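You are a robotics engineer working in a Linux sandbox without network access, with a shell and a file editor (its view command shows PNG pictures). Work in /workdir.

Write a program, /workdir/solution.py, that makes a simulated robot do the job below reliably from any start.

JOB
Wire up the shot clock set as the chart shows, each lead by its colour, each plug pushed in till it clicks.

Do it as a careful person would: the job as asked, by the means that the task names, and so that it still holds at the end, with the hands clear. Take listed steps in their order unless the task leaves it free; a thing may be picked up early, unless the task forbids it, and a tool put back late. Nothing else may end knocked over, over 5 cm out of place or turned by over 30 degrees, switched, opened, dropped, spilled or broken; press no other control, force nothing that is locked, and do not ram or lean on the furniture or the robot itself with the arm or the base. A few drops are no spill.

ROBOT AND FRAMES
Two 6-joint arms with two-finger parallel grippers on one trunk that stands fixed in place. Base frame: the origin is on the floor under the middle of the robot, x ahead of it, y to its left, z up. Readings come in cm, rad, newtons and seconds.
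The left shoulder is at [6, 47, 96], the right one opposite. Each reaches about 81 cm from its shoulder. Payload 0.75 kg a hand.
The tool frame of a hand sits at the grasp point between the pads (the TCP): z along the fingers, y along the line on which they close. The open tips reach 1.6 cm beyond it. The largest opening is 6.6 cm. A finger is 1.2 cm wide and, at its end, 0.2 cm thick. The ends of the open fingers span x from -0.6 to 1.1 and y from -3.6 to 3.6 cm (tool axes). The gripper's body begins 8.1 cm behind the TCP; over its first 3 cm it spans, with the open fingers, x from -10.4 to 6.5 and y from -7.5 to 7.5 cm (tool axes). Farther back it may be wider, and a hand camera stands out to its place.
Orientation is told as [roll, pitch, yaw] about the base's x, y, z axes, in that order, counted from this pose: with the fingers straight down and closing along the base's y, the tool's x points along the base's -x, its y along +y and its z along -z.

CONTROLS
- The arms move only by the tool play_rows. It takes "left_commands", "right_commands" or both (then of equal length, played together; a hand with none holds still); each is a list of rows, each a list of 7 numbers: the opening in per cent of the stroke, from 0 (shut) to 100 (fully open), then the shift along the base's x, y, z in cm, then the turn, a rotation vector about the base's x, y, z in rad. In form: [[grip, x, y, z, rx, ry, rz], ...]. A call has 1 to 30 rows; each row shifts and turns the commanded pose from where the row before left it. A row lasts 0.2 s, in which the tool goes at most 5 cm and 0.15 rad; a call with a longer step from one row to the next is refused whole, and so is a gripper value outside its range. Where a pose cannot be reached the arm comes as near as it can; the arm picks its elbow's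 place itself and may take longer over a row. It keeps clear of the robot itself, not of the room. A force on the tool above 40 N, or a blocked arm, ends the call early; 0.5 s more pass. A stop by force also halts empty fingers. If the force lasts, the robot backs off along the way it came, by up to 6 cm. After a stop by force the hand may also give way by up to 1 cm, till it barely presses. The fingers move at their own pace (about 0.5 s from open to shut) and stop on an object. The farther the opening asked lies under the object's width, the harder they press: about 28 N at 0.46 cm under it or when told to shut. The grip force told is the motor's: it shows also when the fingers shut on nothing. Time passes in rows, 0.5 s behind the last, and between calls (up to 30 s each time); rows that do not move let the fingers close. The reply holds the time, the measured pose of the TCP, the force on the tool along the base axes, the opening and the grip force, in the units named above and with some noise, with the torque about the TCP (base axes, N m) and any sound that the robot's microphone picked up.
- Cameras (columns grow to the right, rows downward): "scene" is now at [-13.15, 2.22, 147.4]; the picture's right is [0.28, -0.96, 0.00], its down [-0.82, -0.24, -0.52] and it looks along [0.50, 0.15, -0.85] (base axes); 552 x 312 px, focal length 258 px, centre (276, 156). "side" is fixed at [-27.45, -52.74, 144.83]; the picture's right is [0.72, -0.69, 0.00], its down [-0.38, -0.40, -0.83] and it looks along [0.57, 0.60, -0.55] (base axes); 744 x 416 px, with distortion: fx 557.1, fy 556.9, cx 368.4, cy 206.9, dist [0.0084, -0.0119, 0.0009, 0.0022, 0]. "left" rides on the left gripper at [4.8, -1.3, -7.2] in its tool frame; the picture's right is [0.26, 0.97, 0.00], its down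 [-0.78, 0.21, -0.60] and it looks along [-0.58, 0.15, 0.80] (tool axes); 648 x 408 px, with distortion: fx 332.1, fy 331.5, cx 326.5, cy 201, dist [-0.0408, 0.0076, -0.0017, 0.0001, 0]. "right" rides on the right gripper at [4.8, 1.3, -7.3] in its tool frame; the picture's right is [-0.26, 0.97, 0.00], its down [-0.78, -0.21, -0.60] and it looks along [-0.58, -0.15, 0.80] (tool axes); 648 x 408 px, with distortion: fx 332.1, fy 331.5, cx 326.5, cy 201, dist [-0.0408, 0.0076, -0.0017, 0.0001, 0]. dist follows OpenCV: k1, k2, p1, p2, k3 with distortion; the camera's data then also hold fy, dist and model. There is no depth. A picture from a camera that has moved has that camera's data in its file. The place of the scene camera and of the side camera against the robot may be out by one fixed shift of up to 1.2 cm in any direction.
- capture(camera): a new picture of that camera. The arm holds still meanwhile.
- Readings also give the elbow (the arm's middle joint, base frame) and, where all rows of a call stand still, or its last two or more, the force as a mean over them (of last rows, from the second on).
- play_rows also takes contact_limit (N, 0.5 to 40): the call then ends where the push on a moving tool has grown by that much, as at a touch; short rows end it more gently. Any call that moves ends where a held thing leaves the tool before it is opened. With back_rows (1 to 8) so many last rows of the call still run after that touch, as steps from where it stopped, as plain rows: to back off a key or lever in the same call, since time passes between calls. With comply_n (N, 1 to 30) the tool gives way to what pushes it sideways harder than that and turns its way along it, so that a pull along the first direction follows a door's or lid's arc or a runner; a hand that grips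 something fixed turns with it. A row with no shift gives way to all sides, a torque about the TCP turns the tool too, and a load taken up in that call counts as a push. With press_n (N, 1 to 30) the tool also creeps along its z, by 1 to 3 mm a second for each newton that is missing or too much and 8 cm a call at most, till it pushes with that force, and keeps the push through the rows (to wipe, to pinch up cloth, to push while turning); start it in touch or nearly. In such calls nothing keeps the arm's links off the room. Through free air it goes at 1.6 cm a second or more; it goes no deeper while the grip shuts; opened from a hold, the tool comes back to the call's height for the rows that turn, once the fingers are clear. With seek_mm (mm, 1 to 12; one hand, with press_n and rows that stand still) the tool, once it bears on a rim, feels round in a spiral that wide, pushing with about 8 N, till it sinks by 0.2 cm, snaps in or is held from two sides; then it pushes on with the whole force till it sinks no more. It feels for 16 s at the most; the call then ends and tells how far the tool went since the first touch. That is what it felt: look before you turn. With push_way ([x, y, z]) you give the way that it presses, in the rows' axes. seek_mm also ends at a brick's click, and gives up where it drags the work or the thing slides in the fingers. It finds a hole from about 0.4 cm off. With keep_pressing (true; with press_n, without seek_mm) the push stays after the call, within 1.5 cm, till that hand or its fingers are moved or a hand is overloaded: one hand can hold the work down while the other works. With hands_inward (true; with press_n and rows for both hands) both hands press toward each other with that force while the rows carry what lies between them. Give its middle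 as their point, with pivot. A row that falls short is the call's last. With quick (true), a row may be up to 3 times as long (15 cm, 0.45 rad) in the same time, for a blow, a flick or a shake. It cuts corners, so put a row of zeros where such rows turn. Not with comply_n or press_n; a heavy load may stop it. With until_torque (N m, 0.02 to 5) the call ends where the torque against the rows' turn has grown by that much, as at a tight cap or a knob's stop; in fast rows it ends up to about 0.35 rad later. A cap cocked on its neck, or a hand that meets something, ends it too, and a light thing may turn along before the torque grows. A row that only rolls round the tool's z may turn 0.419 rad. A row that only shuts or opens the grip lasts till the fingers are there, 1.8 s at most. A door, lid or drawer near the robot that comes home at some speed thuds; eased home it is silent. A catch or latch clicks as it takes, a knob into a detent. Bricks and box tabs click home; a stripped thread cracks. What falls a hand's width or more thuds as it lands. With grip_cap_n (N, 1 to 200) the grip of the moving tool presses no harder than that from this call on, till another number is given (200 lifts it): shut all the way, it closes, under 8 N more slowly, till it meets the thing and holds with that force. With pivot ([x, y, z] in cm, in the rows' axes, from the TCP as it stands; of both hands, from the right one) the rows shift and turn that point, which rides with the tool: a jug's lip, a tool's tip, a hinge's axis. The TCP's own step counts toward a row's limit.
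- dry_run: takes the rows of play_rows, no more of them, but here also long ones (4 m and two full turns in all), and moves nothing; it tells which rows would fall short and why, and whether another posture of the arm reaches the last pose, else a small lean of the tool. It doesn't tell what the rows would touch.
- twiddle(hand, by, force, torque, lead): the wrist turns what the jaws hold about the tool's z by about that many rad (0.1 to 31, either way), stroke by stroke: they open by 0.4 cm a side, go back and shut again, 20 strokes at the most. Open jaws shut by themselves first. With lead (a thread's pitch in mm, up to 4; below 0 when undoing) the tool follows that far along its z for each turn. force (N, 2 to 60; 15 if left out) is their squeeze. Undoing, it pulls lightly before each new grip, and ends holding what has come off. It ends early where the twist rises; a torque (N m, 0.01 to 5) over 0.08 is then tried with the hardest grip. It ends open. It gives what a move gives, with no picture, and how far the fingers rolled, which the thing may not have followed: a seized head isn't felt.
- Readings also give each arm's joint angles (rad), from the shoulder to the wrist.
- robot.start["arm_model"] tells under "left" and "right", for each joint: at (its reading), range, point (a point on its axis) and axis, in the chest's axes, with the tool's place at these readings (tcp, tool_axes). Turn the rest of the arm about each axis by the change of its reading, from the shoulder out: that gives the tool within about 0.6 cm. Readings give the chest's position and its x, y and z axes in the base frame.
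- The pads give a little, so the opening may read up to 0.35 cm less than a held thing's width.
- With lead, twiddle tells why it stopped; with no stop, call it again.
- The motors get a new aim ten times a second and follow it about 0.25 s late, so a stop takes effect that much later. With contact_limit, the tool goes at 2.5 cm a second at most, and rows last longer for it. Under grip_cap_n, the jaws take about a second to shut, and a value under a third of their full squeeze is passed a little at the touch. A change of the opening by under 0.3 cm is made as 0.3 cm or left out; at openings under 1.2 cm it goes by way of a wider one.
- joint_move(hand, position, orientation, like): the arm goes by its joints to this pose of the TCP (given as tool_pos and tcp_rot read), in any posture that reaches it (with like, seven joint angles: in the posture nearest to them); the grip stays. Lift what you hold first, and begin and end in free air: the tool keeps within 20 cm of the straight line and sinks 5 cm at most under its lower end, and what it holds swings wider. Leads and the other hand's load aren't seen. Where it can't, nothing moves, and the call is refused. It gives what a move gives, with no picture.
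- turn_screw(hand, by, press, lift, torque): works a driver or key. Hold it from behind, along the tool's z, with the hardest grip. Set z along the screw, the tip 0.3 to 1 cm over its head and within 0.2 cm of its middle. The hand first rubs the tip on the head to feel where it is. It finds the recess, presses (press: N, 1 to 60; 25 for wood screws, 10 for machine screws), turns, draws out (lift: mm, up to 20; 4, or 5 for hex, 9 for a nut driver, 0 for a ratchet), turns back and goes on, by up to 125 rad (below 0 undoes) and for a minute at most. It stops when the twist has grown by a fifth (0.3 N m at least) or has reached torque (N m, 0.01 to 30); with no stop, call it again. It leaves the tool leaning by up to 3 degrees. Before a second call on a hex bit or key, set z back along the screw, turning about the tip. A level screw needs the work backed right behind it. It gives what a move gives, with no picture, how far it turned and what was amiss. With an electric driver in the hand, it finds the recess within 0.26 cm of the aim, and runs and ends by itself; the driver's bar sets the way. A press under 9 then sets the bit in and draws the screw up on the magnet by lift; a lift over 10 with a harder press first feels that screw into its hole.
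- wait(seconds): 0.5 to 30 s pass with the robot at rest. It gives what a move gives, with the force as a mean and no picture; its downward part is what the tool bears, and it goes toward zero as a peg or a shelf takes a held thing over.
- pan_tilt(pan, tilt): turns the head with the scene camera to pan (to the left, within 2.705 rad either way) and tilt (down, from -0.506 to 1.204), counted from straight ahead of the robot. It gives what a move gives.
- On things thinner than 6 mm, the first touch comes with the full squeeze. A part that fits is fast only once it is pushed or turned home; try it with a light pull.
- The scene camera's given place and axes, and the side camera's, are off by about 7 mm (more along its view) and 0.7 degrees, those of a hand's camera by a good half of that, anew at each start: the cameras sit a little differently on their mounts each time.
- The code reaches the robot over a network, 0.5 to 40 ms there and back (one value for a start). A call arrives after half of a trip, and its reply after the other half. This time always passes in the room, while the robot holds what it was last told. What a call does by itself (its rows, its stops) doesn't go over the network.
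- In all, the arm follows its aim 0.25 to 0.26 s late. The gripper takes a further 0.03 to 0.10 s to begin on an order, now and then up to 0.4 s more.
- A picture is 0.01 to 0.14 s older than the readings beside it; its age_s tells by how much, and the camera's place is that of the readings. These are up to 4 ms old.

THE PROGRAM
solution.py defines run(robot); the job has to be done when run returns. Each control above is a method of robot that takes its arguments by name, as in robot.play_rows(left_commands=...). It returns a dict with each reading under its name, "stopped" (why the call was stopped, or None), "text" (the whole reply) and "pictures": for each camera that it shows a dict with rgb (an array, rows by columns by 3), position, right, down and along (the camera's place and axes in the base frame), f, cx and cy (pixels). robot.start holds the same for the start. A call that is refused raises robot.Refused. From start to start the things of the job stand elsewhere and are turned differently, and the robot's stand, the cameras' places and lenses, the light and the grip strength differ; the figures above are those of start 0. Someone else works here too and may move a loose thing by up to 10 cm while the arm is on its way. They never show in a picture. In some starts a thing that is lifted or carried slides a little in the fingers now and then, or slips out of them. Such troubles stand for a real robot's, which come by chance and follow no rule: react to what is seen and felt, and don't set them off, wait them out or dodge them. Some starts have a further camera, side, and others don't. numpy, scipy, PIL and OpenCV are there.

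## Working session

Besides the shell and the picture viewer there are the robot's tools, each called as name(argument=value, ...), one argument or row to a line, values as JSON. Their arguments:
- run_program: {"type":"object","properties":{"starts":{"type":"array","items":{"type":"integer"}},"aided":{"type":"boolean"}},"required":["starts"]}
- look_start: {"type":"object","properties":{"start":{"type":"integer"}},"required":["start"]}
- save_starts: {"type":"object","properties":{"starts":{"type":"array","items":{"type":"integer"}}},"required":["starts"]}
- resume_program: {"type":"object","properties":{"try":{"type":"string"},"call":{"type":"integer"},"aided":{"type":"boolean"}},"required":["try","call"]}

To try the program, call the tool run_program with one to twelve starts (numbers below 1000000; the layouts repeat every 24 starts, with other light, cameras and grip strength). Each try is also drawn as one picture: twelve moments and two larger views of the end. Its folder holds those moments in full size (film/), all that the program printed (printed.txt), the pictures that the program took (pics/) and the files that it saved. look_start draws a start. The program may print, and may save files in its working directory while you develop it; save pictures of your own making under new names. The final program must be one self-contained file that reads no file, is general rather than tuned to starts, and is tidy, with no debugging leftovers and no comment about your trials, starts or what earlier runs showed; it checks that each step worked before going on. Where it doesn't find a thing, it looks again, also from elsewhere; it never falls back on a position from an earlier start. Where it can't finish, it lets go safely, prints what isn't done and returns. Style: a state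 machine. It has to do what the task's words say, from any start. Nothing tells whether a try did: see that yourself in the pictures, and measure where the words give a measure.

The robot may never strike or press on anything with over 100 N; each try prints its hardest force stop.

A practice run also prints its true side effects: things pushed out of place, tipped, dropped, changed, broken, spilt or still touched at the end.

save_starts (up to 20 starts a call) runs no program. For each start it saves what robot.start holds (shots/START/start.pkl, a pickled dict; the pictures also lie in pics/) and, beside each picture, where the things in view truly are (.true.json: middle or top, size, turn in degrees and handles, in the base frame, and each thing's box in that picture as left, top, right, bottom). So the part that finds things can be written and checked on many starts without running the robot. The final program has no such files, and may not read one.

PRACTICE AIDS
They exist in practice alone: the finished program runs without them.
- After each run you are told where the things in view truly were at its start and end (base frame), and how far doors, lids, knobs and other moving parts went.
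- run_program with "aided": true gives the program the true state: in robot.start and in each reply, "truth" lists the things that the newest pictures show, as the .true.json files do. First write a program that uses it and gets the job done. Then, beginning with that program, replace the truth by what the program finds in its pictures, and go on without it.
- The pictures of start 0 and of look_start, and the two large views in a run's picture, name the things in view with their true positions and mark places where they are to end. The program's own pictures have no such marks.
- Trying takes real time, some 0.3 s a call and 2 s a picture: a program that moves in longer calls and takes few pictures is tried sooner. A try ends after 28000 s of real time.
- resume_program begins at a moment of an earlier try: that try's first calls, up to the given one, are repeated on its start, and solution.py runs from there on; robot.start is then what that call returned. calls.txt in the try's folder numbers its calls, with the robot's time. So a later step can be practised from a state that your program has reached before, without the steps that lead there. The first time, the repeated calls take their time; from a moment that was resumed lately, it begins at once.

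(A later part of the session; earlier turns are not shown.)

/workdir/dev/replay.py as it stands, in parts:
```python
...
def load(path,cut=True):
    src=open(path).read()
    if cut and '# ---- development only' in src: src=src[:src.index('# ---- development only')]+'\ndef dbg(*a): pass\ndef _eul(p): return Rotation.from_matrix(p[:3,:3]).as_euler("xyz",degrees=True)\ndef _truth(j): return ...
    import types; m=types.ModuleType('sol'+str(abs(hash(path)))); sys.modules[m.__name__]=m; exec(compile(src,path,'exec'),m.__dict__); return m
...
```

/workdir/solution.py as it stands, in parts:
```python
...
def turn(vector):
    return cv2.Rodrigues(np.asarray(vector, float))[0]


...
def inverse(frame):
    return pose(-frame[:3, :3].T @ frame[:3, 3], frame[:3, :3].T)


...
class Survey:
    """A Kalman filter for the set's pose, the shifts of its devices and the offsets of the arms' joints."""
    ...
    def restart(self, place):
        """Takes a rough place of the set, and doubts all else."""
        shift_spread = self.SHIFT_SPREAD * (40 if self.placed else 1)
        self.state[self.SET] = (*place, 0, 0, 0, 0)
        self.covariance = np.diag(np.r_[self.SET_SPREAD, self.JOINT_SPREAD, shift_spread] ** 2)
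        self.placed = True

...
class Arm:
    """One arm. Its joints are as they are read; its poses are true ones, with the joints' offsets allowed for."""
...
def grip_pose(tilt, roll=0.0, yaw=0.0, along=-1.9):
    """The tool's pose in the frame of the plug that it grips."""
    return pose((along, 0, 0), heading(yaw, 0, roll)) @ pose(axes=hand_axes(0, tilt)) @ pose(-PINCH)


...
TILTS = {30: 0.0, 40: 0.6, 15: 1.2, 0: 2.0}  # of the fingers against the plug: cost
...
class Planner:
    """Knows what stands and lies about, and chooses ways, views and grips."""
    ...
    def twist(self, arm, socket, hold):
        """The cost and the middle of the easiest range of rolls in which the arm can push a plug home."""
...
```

View /workdir/dev/a.png

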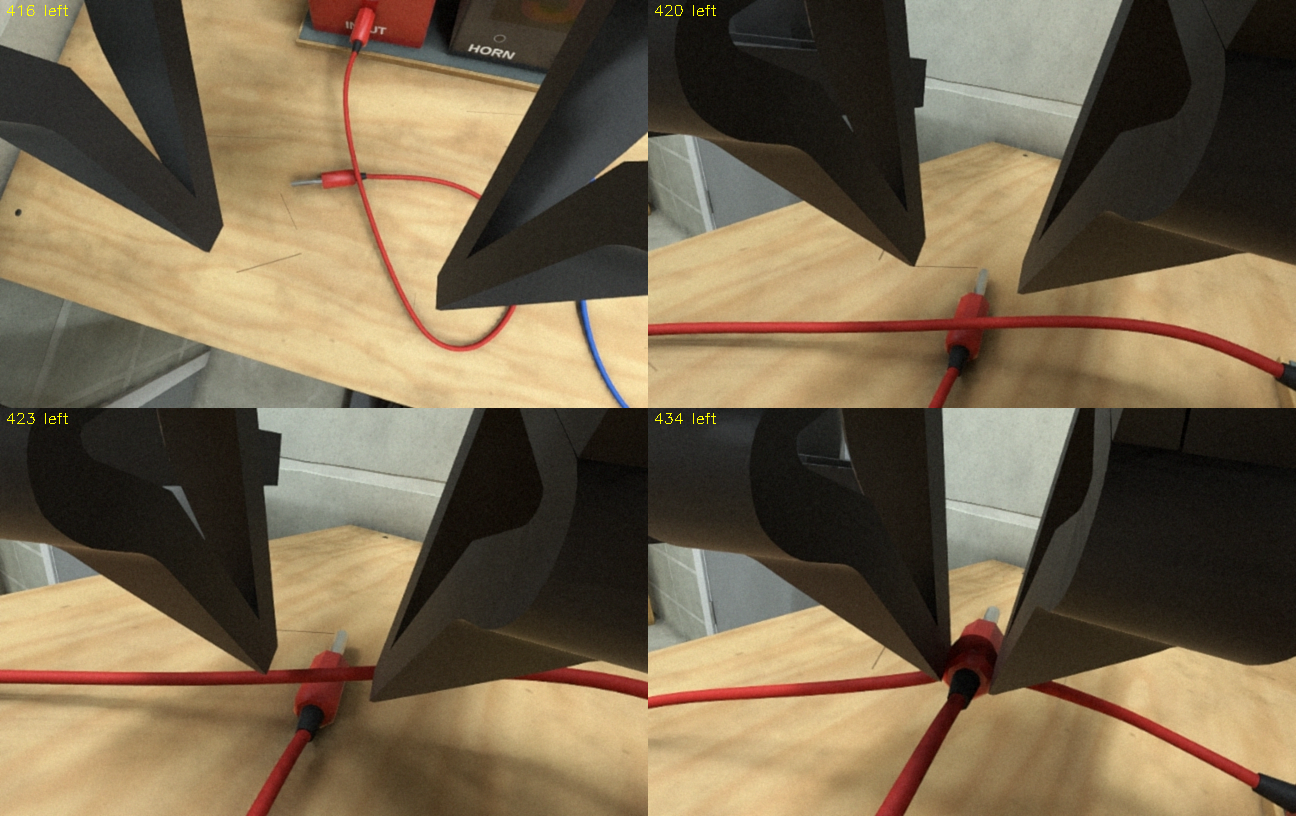

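```bash
cd /workdir && cat > dev/k3.py <<'EOF'
import pickle,numpy as np,sys,time,json,glob
sys.path.insert(0,'dev')
from replay import *
S=load('solution.py')
order=["console SWITCH","arrow INPUT","console ARROW","clock INPUT","console CLOCK","clock HORN","horn INPUT"]
for k in range(24):
    st=pickle.load(open('shots/%d/start.pkl'%k,'rb'))
    class R: start=st
    sv=S.Survey(); P=S.Planner(sv); L,Rr=[S.Arm(R,s,sv) for s in ('left','right')]
    T={t['name']:t for f in glob.glob('shots/%d/pics/*.true.json'%k) for t in json.load(open(f))['things']}
    n,y=next((n,y) for n,y in (('game horn',33),('possession arrow',-30),('shot clock',17)) if n in T); t=T[n]; yaw=np.radians(t['yaw']+90)
    p=np.array(t['centre'][:2])-S.turn((0,0,yaw))[:2,:2]@(4.5,y); sv.restart(p); sv.state[5]=yaw; out=[]
    for s in order:
        c=[min((P.twist(A,s,S.inverse(S.grip_pose(tilt)))[0]+S.TILTS[tilt],tilt,P.twist(A,s,S.inverse(S.grip_pose(tilt)))[1]) for tilt in (30,40,15)) for A in (L,Rr)]
        i=int(c[1][0]<c[0][0]); out.append('%s%.1f/%d/%+d'%('LR'[i],*c[i])+('(%.1f)'%c[1-i][0] if c[1-i][0]<9 else '')); P.plugged.add(s)
    print(k,p.round(0),*out[2:])
EOF
python3 dev/k3.py
```

```text
0 [45.  4.] L0.4/30/-3(3.0) L0.3/30/+9 R0.4/30/+0(3.1) L0.5/30/+15 L1.5/30/+18
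1 [51. -1.] L1.5/30/-9(3.4) L0.5/30/+6 R0.5/30/+0 L0.4/30/+15 L1.2/30/+18
2 [52.  2.] L1.2/30/-6(5.5) L0.5/30/+9 R0.8/30/+3 L0.6/30/+15 L1.7/40/+24
3 [51.  6.] L0.6/30/+0 L0.3/30/+12 R1.2/30/+6(4.1) L0.6/30/+15 L1.8/40/+24
4 [52.  5.] L0.8/30/-3 L0.4/30/+9 R1.1/30/+6(5.9) L0.7/30/+15 L1.7/40/+24
5 [54. -0.] L2.5/40/-12(4.6) L0.6/30/+3 R0.7/30/+0 L0.4/30/+12 L0.9/30/+18
6 [47.  4.] L0.5/30/+0(3.9) L0.3/30/+12 R0.6/30/+3(3.3) L0.6/30/+15 L1.7/30/+18
7 [50.  7.] L0.4/30/+0 L0.3/30/+12 R1.3/30/+6(3.4) L0.7/30/+15 L2.1/40/+24
8 [48.  3.] L0.7/30/-3(4.0) L0.3/30/+9 R0.5/30/+0(5.2) L0.5/30/+15 L1.4/30/+18
9 [51.  4.] L0.7/30/-3 L0.4/30/+12 R0.8/30/+6(5.5) L0.7/30/+15 L1.7/40/+24
10 [55. -0.] L2.7/40/-12 L0.7/30/+3 R0.9/30/+3 L0.5/30/+15 L1.3/30/+18
11 [49.  3.] L0.7/30/-3(5.3) L0.3/30/+12 R0.6/30/+3(4.4) L0.7/30/+15 L1.7/40/+24
12 [44.  6.] L0.3/30/+3(4.5) L0.3/30/+12 R0.5/30/+3(1.7) L0.7/30/+15 L2.0/30/+18
13 [52.  2.] L1.2/30/-9(4.2) L0.3/30/+6 R0.7/30/+0 L0.4/30/+15 L1.2/30/+18
14 [49.  0.] L1.0/30/-6(2.7) L0.3/30/+6 R0.4/30/-3 L0.4/30/+15 L1.1/30/+18
15 [53. -1.] L2.2/40/-12(3.8) L0.5/30/+3 R0.6/30/+0 L0.4/30/+15 L1.1/30/+18
16 [52. -1.] L1.7/30/-9(3.7) L0.5/30/+6 R0.5/30/+0 L0.4/30/+15 L1.2/30/+18
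17 [50.  3.] L0.9/30/-3(4.5) L0.3/30/+9 R0.6/30/+3(6.7) L0.5/30/+15 L1.4/30/+18
18 [49.  3.] L0.7/30/-3(5.0) L0.3/30/+9 R0.6/30/+3(5.5) L0.6/30/+15 L1.7/40/+24
19 [51.  1.] L1.1/30/-6(4.5) L0.5/30/+6 R0.6/30/+3 L0.5/30/+15 L1.5/30/+18
20 [52.  2.] L1.2/30/-6(6.5) L0.4/30/+9 R0.9/30/+3 L0.6/30/+15 L1.7/40/+24
21 [49. -4.] R1.1/30/+9(2.0) L0.4/30/+0 R0.3/30/-6 L0.3/30/+12 L0.9/30/+18
22 [52.  6.] L0.7/30/-3 L0.4/30/+9 R1.3/30/+6(5.3) L0.7/30/+15 L1.7/40/+24
23 [52.  0.] L1.6/30/-9(4.1) L0.4/30/+6 R0.7/30/+0 L0.5/30/+15 L1.4/30/+18
```

```bash
cd /workdir && for r in 75 77 80 87; do echo == $r; grep -B4 "SETBACK" runs/028_start$r/log.txt | grep -v -E "near|options|button| or |MEM|^--" | cut -c1-140 | head -24; done
```

```text
== 75
#360     hold [2.93 0.05 0.06] [-0.59 -2.55  0.25] 1.31
#360 CARRY clock INPUT left
#360     twist 0.36 12.0
#361     follow left 9 [ 53.  31. 104. -41.  42.  87.] miss [ 0.17  1.37 -0.77] [-1.3   0.65  0.55  0.62  0.42 -1.34]
#361 SETBACK the left arm fell short
#374       cand 0.99 1 0.44 [39.8   0.27 74.97] [  0.41  -0.67 135.59]
#374       cand 0.96 2 0.37 [39.33  0.68 74.2 ] [ 19.62  21.05 136.33]
#374       cand 0.88 3 0.37 [39.68  0.88 74.61] [ -1.75 -15.11 134.14]
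#374       cand 0.87 3 0.39 [36.45  1.32 74.05] [  2.89  -9.2  176.55]
#374 SETBACK the plug is no longer where it was seen
#381       cand 0.96 3 0.56 [42.58  0.18 74.62] [  9.84  -7.19 -12.68]
#381       cand 0.91 3 0.51 [36.83  1.14 74.2 ] [ -4.95 -13.4  179.16]
#381       cand 0.86 2 0.46 [43.92  0.41 73.85] [-6.03 19.27 11.3 ]
#381       cand 0.86 3 0.23 [42.73  1.06 74.42] [ -6.79 -16.08 116.42]
#381 SETBACK the plug is no longer where it was seen
#388       cand 0.97 0 0.46 [39.65  0.84 73.69] [-14.29  -1.16 153.65]
#388       cand 0.97 1 0.46 [38.28  1.22 74.51] [ -0.92   0.13 156.53]
#388       cand 0.96 2 0.41 [41.33 -0.07 74.03] [ -7.67  16.42 -33.41]
#388       cand 0.96 3 0.48 [37.86  1.44 74.54] [ -4.9  -12.61 156.87]
#388 SETBACK the plug is no longer where it was seen
#504       cand 0.96 2 0.4 [41.31 -0.02 73.94] [ -5.24  20.37 -35.32]
#504       cand 1.04 3 0.49 [42.19 -0.27 74.43] [-19.12 -13.16 -21.2 ]
#504       cand 0.86 0 0.37 [37.58  1.87 73.69] [-24.17   2.91 152.62]
#504       cand 0.88 3 0.25 [37.22  1.08 74.17] [  11.35  -13.29 -175.35]
== 77
#31       cand 1.52 0 0.6 [46.17 -9.27 74.02] [-14.68  -3.42  85.35]
#31       cand 1.44 1 0.52 [ 45.94 -10.22  74.9 ] [-2.92  0.53 85.5 ]
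#31       cand 1.11 2 0.52 [ 46.14 -10.17  74.03] [30.9  12.79 82.75]
#31       cand 1.55 3 0.6 [46.12 -9.2  74.33] [-15.9  -10.24  86.64]
#31 SETBACK the plug is no longer where it was seen
#38       cand 1.6 0 0.53 [46.11 -9.53 74.23] [-4.04 -2.69 85.79]
#38       cand 1.52 1 0.54 [ 46.   -10.1   74.81] [-5.69  0.09 85.36]
#38       cand 1.15 2 0.54 [ 46.1  -10.5   74.19] [ 3.84 16.28 82.23]
#38       cand 1.62 3 0.53 [46.08 -9.68 74.45] [-4.57 -3.09 85.93]
#38 SETBACK the plug is no longer where it was seen
#266 CHOOSE console CLOCK right
#266 SEARCH console ARROW right
#266     takers {('left', 30): 3.37, ('left', 40): 2.57}
#267     follow right 20 [ -1. -23. 113.   1.  89.  -1.] miss [-0.14 -0.06 -1.73] [ 0.86  0.32  3.   -1.22 -2.66  1.17]
#267 SETBACK the right arm fell short
== 80
#255     creep left [ 0.04 -0.03 -0.05] [-0.01  0.15 -0.21  0.13  0.06 -0.09]
#256     creep left [-0.16  0.04  0.04] [ 0.06 -0.26  0.39  0.1  -0.15 -0.2 ]
#257     creep left [ 0.06  0.12 -0.21] [-0.23  0.18  0.11 -0.15 -0.44  0.39]
#258     closed 0.0
#258 SETBACK the fingers closed on 0.0 cm, not on the plug
#274     creep left [ 0.28  0.17 -0.42] [-0.59  0.64 -0.4  -0.02 -0.63  0.21]
#276     nudged 3.06 0.5270241928230064
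#278     nudged 1.7 0.30378757475831364
#279     closed 1.77
#279 SETBACK the fingers closed on 1.77 cm, not on the plug
#297     nudged 3.09 0.6038810742876315
#299     nudged 1.7 0.26824579561032635
#300     closed 1.62
#300 SETBACK the fingers closed on 1.62 cm, not on the plug
#316     creep left [ 0.34  0.23 -0.49] [-0.71  0.71 -0.32 -0.37 -0.85  0.65]
#318     nudged 3.12 0.6311906232728965
#320     nudged 1.7 0.3271369676234457
#321     closed 1.77
#321 SETBACK the fingers closed on 1.77 cm, not on the plug
== 87
#313     creep left [-0.09  0.11 -0.26] [-0.02  0.46  0.06  0.03 -0.32 -0.42]
#314     creep left [-0.31  0.26 -0.54] [ 0.05  0.69  0.57  0.14 -1.03 -0.44]
#316     nudged 2.18 0.6575956626922732
#318     nudged 1.7 0.6232867704942535
#318 SETBACK something is in the way of the fingers
```

```bash
cd /workdir && wc -l src/* && cat src/10_geometry.py && cat src/70_job.py
```

```text
  138 src/10_geometry.py
  137 src/20_camera.py
  218 src/30_face.py
  203 src/40_plug.py
  216 src/50_arm.py
  241 src/60_room.py
  542 src/70_job.py
 1695 total
"""Wires up the shot clock set: seven plugs, each into the socket that the chart gives it.

The hand cameras do all fine work. The printed labels on the set calibrate both arms as they go,
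and a model of the plug is fitted to the pictures, on the table and in the fingers.
Lengths are in cm, poses are 4 x 4 matrices, and angles are in rad unless they say degrees.
"""
from collections import Counter, deque
from contextlib import suppress
from dataclasses import dataclass
from enum import Enum, auto
from itertools import product

import cv2
import numpy as np
from scipy.linalg import block_diag
from scipy.optimize import least_squares
from scipy.spatial.transform import Rotation

# ---------------------------------------------------------------------------- the set and its chart
# The set's frame: x = 0 is the mouth of the sockets and x goes into them, y runs to the left from
# the middle of the devices' board, z is the height over the floor.

TABLE_Z = 73.0
BOARD_Z = 74.0
SOCKET_Z = 77.6
LABEL_X, LABEL_Z = 0.05, 75.795
SOCKETS = {  # name: (y, label, width of the label)
    "horn INPUT": (33.0, "INPUT", 3.89),
    "clock HORN": (21.5, "HORN", 3.93),
    "clock INPUT": (12.5, "INPUT", 3.89),
    "console ARROW": (2.5, "ARROW", 3.89),
    "console DATA": (-3.5, "DATA", 3.72),
    "console CLOCK": (-9.5, "CLOCK", 3.915),
    "console SWITCH": (-15.5, "SWITCH", 3.88),
    "arrow INPUT": (-30.0, "INPUT", 3.89),
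}
DEVICES = {  # name: (low corner, high corner)
    "horn": ((0, 27.5, BOARD_Z), (9, 38.5, 85.5)),
    "clock": ((0, 9, BOARD_Z), (9, 25, 87.5)),
    "console": ((0, -19, BOARD_Z), (9.5, 6, 81)),
    "arrow": ((0, -38, BOARD_Z), (9, -22, 85.5)),
}
BOARD = ((-1.2, -40, TABLE_Z), (10.8, 40, BOARD_Z))
CHART = ((13, -35, TABLE_Z), (35, 25, 108))
WIRING = {  # socket: colour of its lead, in the order of the work
    "console SWITCH": "white",
    "arrow INPUT": "yellow",
    "console CLOCK": "blue",
    "console ARROW": "yellow",
    "clock INPUT": "blue",
    "horn INPUT": "red",
    "clock HORN": "red",
}

# A plug's frame: x runs toward the tip, from the shoulder where the pin leaves the barrel.
# Each part is a list of (x, radius).
PIN = [(0.0, 0.3175), (2.85, 0.3175), (3.0, 0.18)]
BARREL = [(0.0, 0.757), (-2.75, 0.757), (-3.0, 0.54)]
BOOT = [(-3.0, 0.42), (-4.0, 0.29)]
CABLE = [(-4.0, 0.25), (-4.8, 0.25)]
PIN_LENGTH = PIN[-1][0]
PLUG_RADIUS = 0.7


def device_of(socket):
    return socket.split()[0]


# ---------------------------------------------------------------------------- poses

def turn(vector):
    return cv2.Rodrigues(np.asarray(vector, float))[0]


def turn_vector(matrix):
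    return Rotation.from_matrix(matrix).as_rotvec()


def pose(position=(0, 0, 0), axes=np.eye(3)):
    result = np.eye(4)
    result[:3, :3], result[:3, 3] = axes, position
    return result


def apply(frames, points):
    """The points as one frame, or each of many frames, places them."""
    points = np.asarray(points, float)
    return points @ np.swapaxes(frames[..., :3, :3], -1, -2) + (frames[..., None, :3, 3] if frames.ndim > 2 else frames[:3, 3])


def inverse(frame):
    return pose(-frame[:3, :3].T @ frame[:3, 3], frame[:3, :3].T)


def nudged(frame, step):
    """The frame shifted by step[:3] and turned about its own origin by step[3:]."""
    return pose(frame[:3, 3] + step[:3], turn(step[3:]) @ frame[:3, :3])


def shifted(frame, shift):
    return pose(frame[:3, 3] + shift, frame[:3, :3])


def difference(goal, frame):
    """The step for which nudged(frame, step) is the goal."""
    return np.r_[goal[:3, 3] - frame[:3, 3], turn_vector(goal[:3, :3] @ frame[:3, :3].T)]


def heading(yaw, pitch=0.0, roll=0.0):
    """Axes from degrees; a positive pitch lowers x."""
    return Rotation.from_euler("xyz", [roll, pitch, yaw], degrees=True).as_matrix()


def yaw_of(frame):
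    return float(np.degrees(np.arctan2(frame[1, 0], frame[0, 0])))


def unit(vectors):
    return vectors / (np.linalg.norm(vectors, axis=-1, keepdims=True) + 1e-12)


def cross_matrix(v):
    return np.array([[0, -v[2], v[1]], [v[2], 0, -v[0]], [-v[1], v[0], 0]])


def soften(errors, knee=2.0):
    """Residuals whose squares grow only slowly past the knee, so that outliers count for little."""
    return np.sign(errors) * knee * np.sqrt(np.log1p((errors / knee) ** 2))


FINGERS_DOWN = np.diag([-1.0, 1.0, -1.0])


def hand_axes(yaw, tilt):
    """The tool's axes for a camera that looks toward yaw, with the fingertips tilted that way."""
    return heading(yaw, -tilt) @ FINGERS_DOWN


# ---------------------------------------------------------------------------- the job

class State(Enum):
    LOCATE = auto()  # find the set with the head camera
    SURVEY = auto()  # calibrate the arms on the labels
    CHOOSE = auto()  # take the next socket
    SEARCH = auto()  # find a plug of its colour and a grip for it
    SCOUT = auto()  # look at where the plug is to go
    GRASP = auto()
    STAGE = auto()  # lay the plug down for the other hand or a better grip
    CARRY = auto()
    DOCK = auto()  # bring the tip into the socket
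    SEAT = auto()  # push and twist till it clicks
    RELEASE = auto()
    REGRIP = auto()  # take hold again of a plug that is not home
    RECOVER = auto()
    INSPECT = auto()
    FINISH = auto()
    DONE = auto()


class Job:
    """The state machine. Each state is the method of its name, which returns the next state."""

    TRIES = 9
    HEAD_TURNS = [(0.1, 0.85), (0.4, 0.8), (-0.2, 0.75), (0.25, 0.6)]
    SURVEY_VIEWS = {  # (y on the set, distance, yaw, tilt)
        "left": [(29, 31, 0, 5), (16, 21, 15, 25), (3, 26, -15, 10), (31, 21, 0, 25)],
        "right": [(-16, 31, 0, 5), (-7, 21, 0, 25), (-2, 26, 25, 10), (-27, 21, 0, 25)]}
    DOCK_OFFSETS = [(0, 0), (0, -0.18), (0, 0.18), (0.18, 0), (-0.18, 0), (0, -0.34), (0, 0.34)]
    FIRMEST = {"horn": 11.5, "clock": 10.5, "console": 14.0, "arrow": 11.5}  # N; a device slides under more

    def __init__(self, robot):
        self.robot = robot
        self.calibration = Survey()
        self.planner = Planner(self.calibration)
        self.arms = [Arm(robot, side, self.calibration) for side in ("left", "right")]
        self.arm = self.arms[0]  # the one at work; the other is parked
        self.seated, self.tries, self.pushes = set(), Counter(), Counter()  # by socket
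        self.snags = Counter()  # by colour
        self.surveys = self.inspections = 0
        self.last_seen = {}  # colour: where a plug of it lay
        self.letdowns = []  # poses at which a close look found no plug
        self.penalties = 0.0  # for each style of grip, after grips like it have failed
        self.socket = self.plan = self.costs = self.taker = self.best_hold = None
        self.trouble = None  # the state in which the last setback came, and that setback
        self.hold = None  # the held plug's pose in the tool frame
        self.roll, self.offset = 0.0, (0, 0)

    def run(self):
        state = State.LOCATE
        while state is not State.DONE:
            dbg(state.name, self.socket, self.arm.side)
            try:
                state = getattr(self, state.name.lower())()
            except (Setback, self.robot.Refused) as setback:
                print(f"{state.name.lower()}, {self.socket or 'the set'}: {setback}")
                dbg('SETBACK', setback)
                if state in (State.RECOVER, State.FINISH):
                    state = State.CHOOSE if state is State.RECOVER else State.DONE
                else:
                    state, self.trouble = State.RECOVER, (state, setback)
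        undone = [f"{socket} ({colour})" for socket, colour in WIRING.items() if socket not in self.seated]
        print("Not done: " + ", ".join(undone) if undone else "All plugs are home.")

    # ------------------------------------------------------------------------ moving and looking

    @property
    def colour(self):
        return WIRING[self.socket]

    def park(self, arm):
        joints = arm.chain.posture(pose((30, arm.chain.points[0, 1], 104), FINGERS_DOWN))
        if np.abs(joints - arm.joints).max() > 0.1:
            arm.follow(self.planner.route(arm, joints, self.hold if arm is self.arm else None), 4.0)

    def travel(self, arm, joints):
        """Takes an arm to a posture, after the other one has made room."""
        for other in self.arms:
            if other is not arm:
                self.park(other)
        self.arm = arm
        if np.abs(joints - arm.joints).max() > 0.02:
            arm.follow(self.planner.route(arm, joints, self.hold), 4.0 if self.hold is None else 2.5)

    def look_at(self, point, distance, yaw, tilt, arms=None):
        """A view of a point, taken with the open hand that gets it most easily."""
        options = [(*self.planner.vantage(arm, point, distance, yaw, tilt), arm) for arm in arms or self.arms]
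        cost, joints, arm = min(options, key=lambda option: option[0] + (option[2] is not self.arm))
        if cost == np.inf:
            return None
        arm.grip = 100.0
        self.travel(arm, joints)
        return arm.look()

    def look_down(self, point, yaw=0, arms=None):
        view = self.look_at((*point[:2], TABLE_Z), 30, yaw, -27, arms)
        if view is not None:
            self.planner.note(view)
            self.planner.overviews.append(view)
            for colour in set(WIRING.values()) - set(self.last_seen):
                for plug in self.lying(view, colour):
                    self.last_seen[colour] = plug[:3, 3]
        return view

    def lying(self, view, colour):
        """The plugs that a view shows, with their boots, in front of the set; the hand switch's button is none."""
        sight, button = Sight(view, view.pose, colour, view.hidden), self.planner.button
        plugs = []
        for plug in find_lying(sight):
            middle = apply(plug, (-1.5, 0, 0))
            x, y, _ = apply(inverse(self.calibration.frame()), middle)
            if -45 < x < 6 and abs(y) < 62 and sight.boot(plug) > 0.08 and (button is None or np.linalg.norm((middle - button)[:2]) > 2):
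                plugs.append(plug)
        return plugs

    def read_labels(self, view, widely=False):
        """Learns from the labels in a view, and counts the marks that it saw by socket."""
        hidden = view.fingers.copy()
        plugs = [self.calibration.socket(name) for name in self.planner.plugged]
        if self.hold is not None:
            plugs.append(self.arm.tool @ self.hold)
        hidden |= view.outline([apply(plug, PARTS[part]) for plug in plugs for part in ("barrel", "boot")], grow=2)
        if self.hold is not None:
            hidden |= view.outline([apply(plugs[-1], PARTS["pin"])], grow=1)
        seen = self.calibration.observe(self.arm, view, hidden, widely)
        dbg('    labels', dict(seen), self.calibration.state[:3], np.degrees(self.calibration.state[3:6]), np.degrees(self.arm.offsets).round(1), self.calibration.state[18:].reshape(4, 3)[:, :2].ravel())
        return seen

    def doubt_device(self, spread):
        self.calibration.doubt(Survey.SHIFTS[device_of(self.socket)], (spread, spread / 2, spread / 10))

    def find_device(self, view, doubt):
        """Whether the view shows where the socket's device is, which may have moved by about so much."""
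        self.doubt_device(doubt)
        for widely in (False, True):
            seen = self.read_labels(view, widely)
            if sum(count for socket, count in seen.items() if device_of(socket) == device_of(self.socket)) > 1:
                return True
        return False

    def check_hold(self, view):
        """Finds out how the plug sits in the fingers."""
        if self.arm.opening < 0.9:
            self.hold = None
            raise Setback("the plug has slipped out")
        sight = Sight(view, self.arm.mount, self.colour, view.near_finger)
        hold = find_near(sight, self.hold, SLIPS, HELD_SPREAD)
        if hold is None:
            raise Setback("the plug is not seen in the fingers")
        self.hold = hold
        dbg('    hold', apply(GRIPS[0] @ hold, [3, 0, 0]), _eul(GRIPS[0] @ hold), self.arm.opening)

    def well_held(self):
        """Whether the pads have the plug by its barrel, and not at their very ends."""
        along = (PINCH[0] - self.hold[0, 3]) / self.hold[0, 0]
        return -2.75 < along < -0.8 and -0.3 < apply(self.hold, (along, 0, 0))[2] < 1.6

    def depth_seen(self, view):
        """How deep the view shows a plug in the socket, or None."""
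        socket = self.calibration.socket(self.socket)
        plug = find_near(Sight(view, view.pose, self.colour, view.fingers), socket, DEPTHS, PLUGGED_SPREAD)
        dbg('    depth seen', None if plug is None else apply(inverse(socket) @ plug, (PIN_LENGTH, 0, 0)))
        return None if plug is None else apply(inverse(socket) @ plug, (PIN_LENGTH, 0, 0))[0]

    def examine(self):
        """How deep a plug is in the socket, or None if the views that show the socket show no plug."""
        shown = False
        for yaw, tilt, doubt in ((0, 15, 0.1), (30, 20, 0.3), (-30, 20, 0.6), (0, 35, 1.0)):
            view = self.look_at(apply(self.calibration.socket(self.socket), (-1, 0, 0)), 17, yaw, tilt)
            if view is not None and self.find_device(view, 0.1 if shown else doubt):
                shown, depth = True, self.depth_seen(view)
                if depth is not None:
                    return depth
        if not shown:
            raise Setback("the socket is not seen")
        return None

    def at_depth(self, depth, twist=0.0):
        return plugging(self.calibration.socket(self.socket), self.hold, depth, self.roll + twist, self.offset)

    def depth(self):
        """How deep the held plug's tip is in the socket, as far as the arm can tell."""
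        dbg('      tip', apply(inverse(self.calibration.socket(self.socket)) @ self.arm.tool @ self.hold, (PIN_LENGTH, 0, 0)) + (PIN_LENGTH - 3, 0, 0), _truth(self))
        return apply(inverse(self.calibration.socket(self.socket)) @ self.arm.tool @ self.hold, (PIN_LENGTH, 0, 0))[0]

    def strokes(self, depths, twists):
        """The path on which the held plug goes evenly from one depth to another while it turns through the twists."""
        twists = np.hstack([twists[0], *(np.linspace(a, b, 2 + abs(b - a) // 7)[1:] for a, b in zip(twists, twists[1:]))])
        return np.array([self.arm.reach(self.at_depth(*step)) for step in zip(np.linspace(*depths, len(twists)), twists)])

    def push(self, advance, twists, force):
        """Turns the plug through the twists while pushing it. Gives its depth after that."""
        depth = self.depth()
        self.arm.drive(self.strokes((depth, depth + advance), twists), 1.0, force * self.calibration.socket(self.socket)[:3, 0])
        dbg('    stroke', round(float(force), 1), twists)
< truncated lines 344-383 >
...arm.opening)
        if not 1.15 < arm.opening < 1.55:
            raise Setback(f"the fingers closed on {arm.opening} cm, not on the plug")

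    def sight_plug(self, plug):
        """A close look at a lying plug that was seen before, and its pose in that."""
        view = self.arm.look()
        self.planner.note(view)
        elsewhere = ~view.outline([apply(plug, box_corners((-7, -3, -1), (5, 3, 1)))])
        sight = Sight(view, view.pose, self.colour, view.fingers | elsewhere)
        for other in find_lying(sight):
            if is_near(plug, other, 2.0):
                return sight, other
        self.penalties += 0.5 * kinship(self.plan.style)
        self.letdowns.append(plug)
        raise Setback("the plug is no longer where it was seen")

    def choose_taker(self):
        """Settles the costs of plugging in at this socket by arm and tilt, and the best arm and hold for it."""
        self.costs = costs = {(arm, tilt): self.planner.twist(arm, self.socket, inverse(grip_pose(tilt)))[0] + TILTS[tilt]
                              for arm, tilt in product(self.arms, TILTS)}
        dbg('    takers', {(arm.side, tilt): round(float(cost), 2) for (arm, tilt), cost in costs.items() if cost < np.inf})
        if min(costs.values()) == np.inf:
            raise Setback("no arm reaches the socket")
        self.taker, tilt = min(costs, key=costs.get)
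        self.best_hold = inverse(grip_pose(tilt))

    # ------------------------------------------------------------------------ the states

    def locate(self):
        self.surveys += 1
        self.calibration.trusted = False
        for arm in self.arms:
            self.park(arm)
        for pan, tilt in self.HEAD_TURNS:
            self.robot.pan_tilt(pan=pan, tilt=tilt)
            place = find_horn(View(self.robot.capture(camera="scene")["pictures"]["scene"]))
            if place is not None:
                self.calibration.restart(place)
                return State.SURVEY
        raise Setback("the set is not in sight")

    def survey(self):
        for arm in self.arms:
            for y in (34, 20, 44):
                view = self.look_down(apply(self.calibration.frame(), (-20, y * np.sign(arm.chain.points[0, 1]), 0)), arms=[arm])
                mount = view and fit_mount([view], arm.opening, arm.nominal_mount)
                if mount is not None:
                    arm.mount = mount
                    break
            good = 0
            for y, *way in self.SURVEY_VIEWS[arm.side]:
                view = self.look_at(apply(self.calibration.frame(), (0, y, LABEL_Z)), *way, arms=[arm])
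                good += view is not None and self.read_labels(view, widely=True).total() > 0
            if good < 2:
                raise Setback(f"the {arm.side} camera does not find the labels")
        self.planner.overviews.clear()
        self.calibration.trusted = True
        return State.CHOOSE

    def choose(self):
        if not self.calibration.trusted:
            return State.LOCATE if self.surveys < 5 else State.FINISH
        due = [socket for socket, colour in WIRING.items()
               if socket not in self.seated and self.tries[socket] < self.TRIES and self.snags[colour] < 3]
        if not due:
            return State.INSPECT if self.inspections < 3 else State.FINISH
        socket = min(due, key=lambda name: self.tries[name] // 4)
        if socket != self.socket:
            self.socket, self.penalties = socket, 0.0
        self.tries[socket] += 1
        return State.REGRIP if socket in self.planner.plugged else State.SEARCH

    def search(self):
        self.choose_taker()
        frame = self.calibration.frame()
        start = self.last_seen.get(self.colour, self.calibration.socket(self.socket)[:3, 3])
        stations = [apply(frame, (-17, y, 0)) for y in range(-42, 55, 12)]
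        stations.sort(key=lambda station: abs(station[1] - start[1]))
        looks = [(start - (3, 0, 0), 0)] * (self.colour in self.last_seen) + [(station, 0) for station in stations]
        looks += [(station + (x, 6, 0), yaw) for station in stations for x, yaw in ((7, 30), (-7, -30))]
        loose = sum(colour == self.colour and socket not in self.planner.plugged for socket, colour in WIRING.items())
        options, patience = [], 3
        for point, yaw in looks:
            view = self.look_down(point, yaw)
            for plug in self.lying(view, self.colour) if view else []:
                doubt = 3 * sum(is_near(plug, other, 1.0) for other in self.letdowns)
                options += [self.planner.grasp(arm, plug, view, self.costs, self.penalties + doubt) for arm in self.arms]
                dbg('    options', *[(g.arm.side, round(float(g.cost), 2), STYLES[g.style].tolist(), bool(g.direct)) for g in options[-2:] if g.cost < np.inf])
                self.last_seen[self.colour] = plug[:3, 3]
            self.plan = min(options, key=lambda grasp: grasp.cost, default=None)
            if self.plan is not None and self.plan.cost < np.inf:
                places = np.array([grasp.plug[:3, 3] for grasp in options])
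                patience -= 1
                all_seen = loose == 1 or np.ptp(places, axis=0).max() > 1.5
                if all_seen or self.plan.cost < min(self.costs.values()) + 2.5 or not patience:
                    return State.SCOUT
        raise Setback(f"no {self.colour} plug is found that can be gripped")

    def scout(self):
        arm = self.plan.arm
        if not self.plan.direct:
            tool = self.planner.spot(arm, inverse(grip_pose(STYLES[self.plan.style, 0])), self.taker, self.best_hold, self.socket)
            self.look_down(tool[:3, 3], arms=[arm])
            return State.GRASP
        for distance, tilt, doubt in ((19, 25, 0.05), (21, 10, 0.5), (28, 5, 3.0)):
            view = self.look_at(apply(self.calibration.socket(self.socket), (0, 0, -1)), distance, 0, tilt, [arm])
            self.doubt_device(doubt)
            if view and self.read_labels(view, widely=doubt > 0.1)[self.socket] >= 3:
                return State.GRASP
        self.calibration.trusted = False
        raise Setback("the socket is not where it was")

    def grasp(self):
        arm = self.plan.arm
        arm.grip = 100 * 3.0 / arm.STROKE
        for loyalty in (0.8, np.inf):  # the close view may call for a grip at other angles, once
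            self.travel(arm, arm.posture(backed(self.plan.tool, 7)))
            far, plug = self.sight_plug(self.plan.plug)
            alike = np.all(STYLES[:, :3] == STYLES[self.plan.style, :3], axis=1)
            self.plan = self.planner.grasp(arm, plug, far.view, self.costs, self.penalties + np.where(alike, 0, loyalty))
            dbg('    replan', round(float(self.plan.cost), 2), STYLES[self.plan.style].tolist(), bool(self.plan.direct))
            if self.plan.cost == np.inf:
                raise Setback("there is no room to grip the plug")
            if alike[self.plan.style]:
                break
        plan = self.plan
        tilt, _, _, along, opening = STYLES[plan.style]
        self.penalties += 2.5 * kinship(plan.style)
        arm.glide(backed(plan.tool, 3.4))
        arm.creep(backed(plan.tool, 2.5), gain=1.0)
        view = arm.look()
        near = Sight(view, view.pose, self.colour, view.fingers)
        plan.plug = fit_plug([far, near], plan.plug, LYING_SPREAD)[0]
        dbg('    plug', plan.plug[:3, 3], _eul(plan.plug))
        if fit_plug([near], plan.plug, LYING_SPREAD / 4, rough=False)[1] < 0.5:
            raise Setback("the plug is no longer where it was seen")
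        self.last_seen[self.colour] = plan.plug[:3, 3]
        arm.grip = 100 * opening / arm.STROKE
        self.close_on(plan.tool)
        self.hold = inverse(grip_pose(tilt, along=along))
        arm.glide(backed(arm.tool, 7), 1.5)
        self.check_hold(arm.look())
        return State.CARRY if plan.direct else State.STAGE

    def stage(self):
        arm = self.arm
        tool = self.planner.spot(arm, self.hold, self.taker, self.best_hold, self.socket)
        plug = tool @ squared(self.hold)
        self.travel(arm, arm.posture(backed(tool, 7)))
        with suppress(Setback):
            self.check_hold(arm.look())
        if self.hold is None:
            raise Setback("the plug has slipped out")
        tool = plug @ inverse(squared(self.hold))
        arm.glide(shifted(tool, (0, 0, 1.8)))
        for height in (1.0, 0.45, 0.1):
            arm.creep(shifted(tool, (0, 0, height)))
        self.let_go(7)
        self.last_seen[self.colour], self.penalties = plug[:3, 3], 0.0
        return State.CHOOSE

    def carry(self):
        arm = self.arm
        cost, self.roll = self.planner.twist(arm, self.socket, self.hold)
        dbg('    twist', round(cost, 2), self.roll)
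        if cost == np.inf or not self.well_held():
            return State.STAGE
        self.offset = (0, 0)
        self.travel(arm, arm.posture(self.at_depth(-5)))
        view = arm.look()
        self.check_hold(view)
        self.read_labels(view)
        cost, self.roll = self.planner.twist(arm, self.socket, self.hold)
        if cost == np.inf or not self.well_held():
            return State.STAGE
        arm.glide(self.at_depth(-4.5, TWIST))
        for twists, gain in (((TWIST, -TWIST), 0.8), ((-TWIST, 0), 0.5)):  # learns the joints' bias for the twisting
            arm.follow(self.strokes((-4.5, -4.5), twists), 1.0, gain)
        return State.DOCK

    def dock(self):
        arm = self.arm
        for self.offset in self.DOCK_OFFSETS:
            arm.follow(self.strokes((self.depth(), -3.0), (0, 0)), 1.5, gain=0.0)
            for depth in (-2.5, -2.0, -1.5, -1.0, -0.65, -0.4):
                arm.creep(self.at_depth(depth))
                if depth in (-2.0, -1.0):
                    view = arm.look()
                    self.check_hold(view)
                    self.read_labels(view)
            if not self.well_held():
                raise Setback("the plug has slid in the fingers")
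            lead, way = arm.aim - arm.wanted + 0.5 * (arm.wanted - arm.joints), self.calibration.socket(self.socket)[:3, 0]
            for force in (0, 0, 1.5, 3, 4.5, 6, 7, 7):
                joints = arm.reach(shifted(self.at_depth(self.depth() + (0.2 if force else 0.35)), (0, 0, 0.03)))
                arm.steer([joints + lead + arm.give(joints, force * way)], 0.6)
                if self.depth() > 0.75:
                    self.planner.plugged.add(self.socket)
                    return State.SEAT
            print(f"dock, {self.socket}: the tip missed the hole")
        raise Setback("the tip does not find the hole")

    def seat(self):
        """Twisting eases the plug in under a push that is too light to slide the device."""
        arm, firmest = self.arm, self.FIRMEST[device_of(self.socket)]
        self.pushes[self.socket] += 1
        arm.clicked, force = False, 3.0
        depths = [self.push(0.3, (0, TWIST), force)]
        while not arm.clicked and depths[-1] < PIN_LENGTH + 1.0 and len(depths) < 30:
            loose = depths[-1] < 1.6
            depths.append(self.push(0.45 if loose else 0.22, (TWIST, -TWIST, TWIST), force))
            lacking = (0.4 if loose else 0.2) - (depths[-1] - depths[-2])
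            force = np.clip(force + (5 if loose else 10) * lacking, -2, firmest)
            if len(depths) % 7 == 0 and not arm.clicked:
                self.check_hold(arm.look())
                depths = list(np.add(depths, self.depth() - depths[-1]))
                if not self.well_held() or (force == firmest and depths[-1] - depths[-5] < 0.08):
                    break
        depth = self.push(0.1, (TWIST, -TWIST, 0) if arm.clicked else (TWIST, 0), force - 1)
        if arm.clicked:
            self.seated.add(self.socket)
        self.calibration.state[Survey.SHIFTS[device_of(self.socket)]][0] += max(depth - PIN_LENGTH - 0.15, 0)
        return State.RELEASE

    def release(self):
        self.arm.relax()
        self.let_go(5)
        self.arm.set_opening(self.arm.STROKE)
        view = self.arm.look()
        depth = self.depth_seen(view) if self.find_device(view, 0.4) else None
        self.arm.glide(backed(self.arm.tool, 3))
        self.judge(depth or self.examine())
        return State.CHOOSE

    def judge(self, depth):
        """Books what is known of the socket, given how deep its plug is seen to be."""
        if depth is None:
            self.seated.discard(self.socket)
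            self.planner.plugged.discard(self.socket)
        elif depth < PIN_LENGTH - 0.45:
            self.seated.discard(self.socket)
        elif depth > PIN_LENGTH - 0.2 and self.pushes[self.socket] > 1:
            self.seated.add(self.socket)

    def regrip(self):
        self.choose_taker()
        arm = self.taker
        self.roll, self.offset = self.planner.twist(arm, self.socket, self.best_hold)[1], (0, 0)
        depth = self.examine()
        if depth is None:
            self.judge(depth)
            return State.SEARCH

        def tool():
            return plugging(self.calibration.socket(self.socket), self.best_hold, depth, self.roll)

        arm.grip = 100 * 3.0 / arm.STROKE
        self.travel(arm, arm.posture(backed(tool(), 6)))
        arm.glide(backed(tool(), 3.4))
        arm.creep(backed(tool(), 2.5), gain=1.0)
        view = arm.look()
        self.read_labels(view)
        depth = self.depth_seen(view) or depth
        self.close_on(tool())
        self.hold = self.best_hold
        self.check_hold(arm.look())
        return State.SEAT

    def recover(self):
        """Gets the hand empty and out into free air."""
        arm, (state, setback) = self.arm, self.trouble
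        arm.relax()
        if self.hold is not None and arm.opening < 0.9:
            self.last_seen[self.colour] = arm.tool[:3, 3]
        elif self.hold is not None and self.socket not in self.planner.plugged:
            if state is State.DOCK:
                with suppress(Setback):
                    arm.glide(arm.tool @ self.hold @ pose((-4, 0, 0)) @ inverse(self.hold))
            elif isinstance(setback, Hindrance):
                self.snags[self.colour] += 1
            if state is State.DOCK or not (state is State.STAGE or isinstance(setback, Hindrance)):
                return State.STAGE
            self.put_back()
        self.hold = None
        if arm.opening < 2.0:
            arm.set_opening(2.4)
        if arm.tool[2, 3] < SOCKET_Z + 3:
            arm.glide(backed(arm.tool, 6))
        return State.CHOOSE

    def inspect(self):
        self.inspections += 1
        before = set(self.seated)
        for self.socket in sorted(before, key=lambda name: -SOCKETS[name][0]):
            with suppress(Setback):
                self.judge(self.examine())
        return State.FINISH if self.seated == before else State.CHOOSE

    def finish(self):
        for arm in sorted(self.arms, key=lambda arm: arm is not self.arm):
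            self.park(arm)
        return State.DONE


def run(robot):
    Job(robot).run()
```

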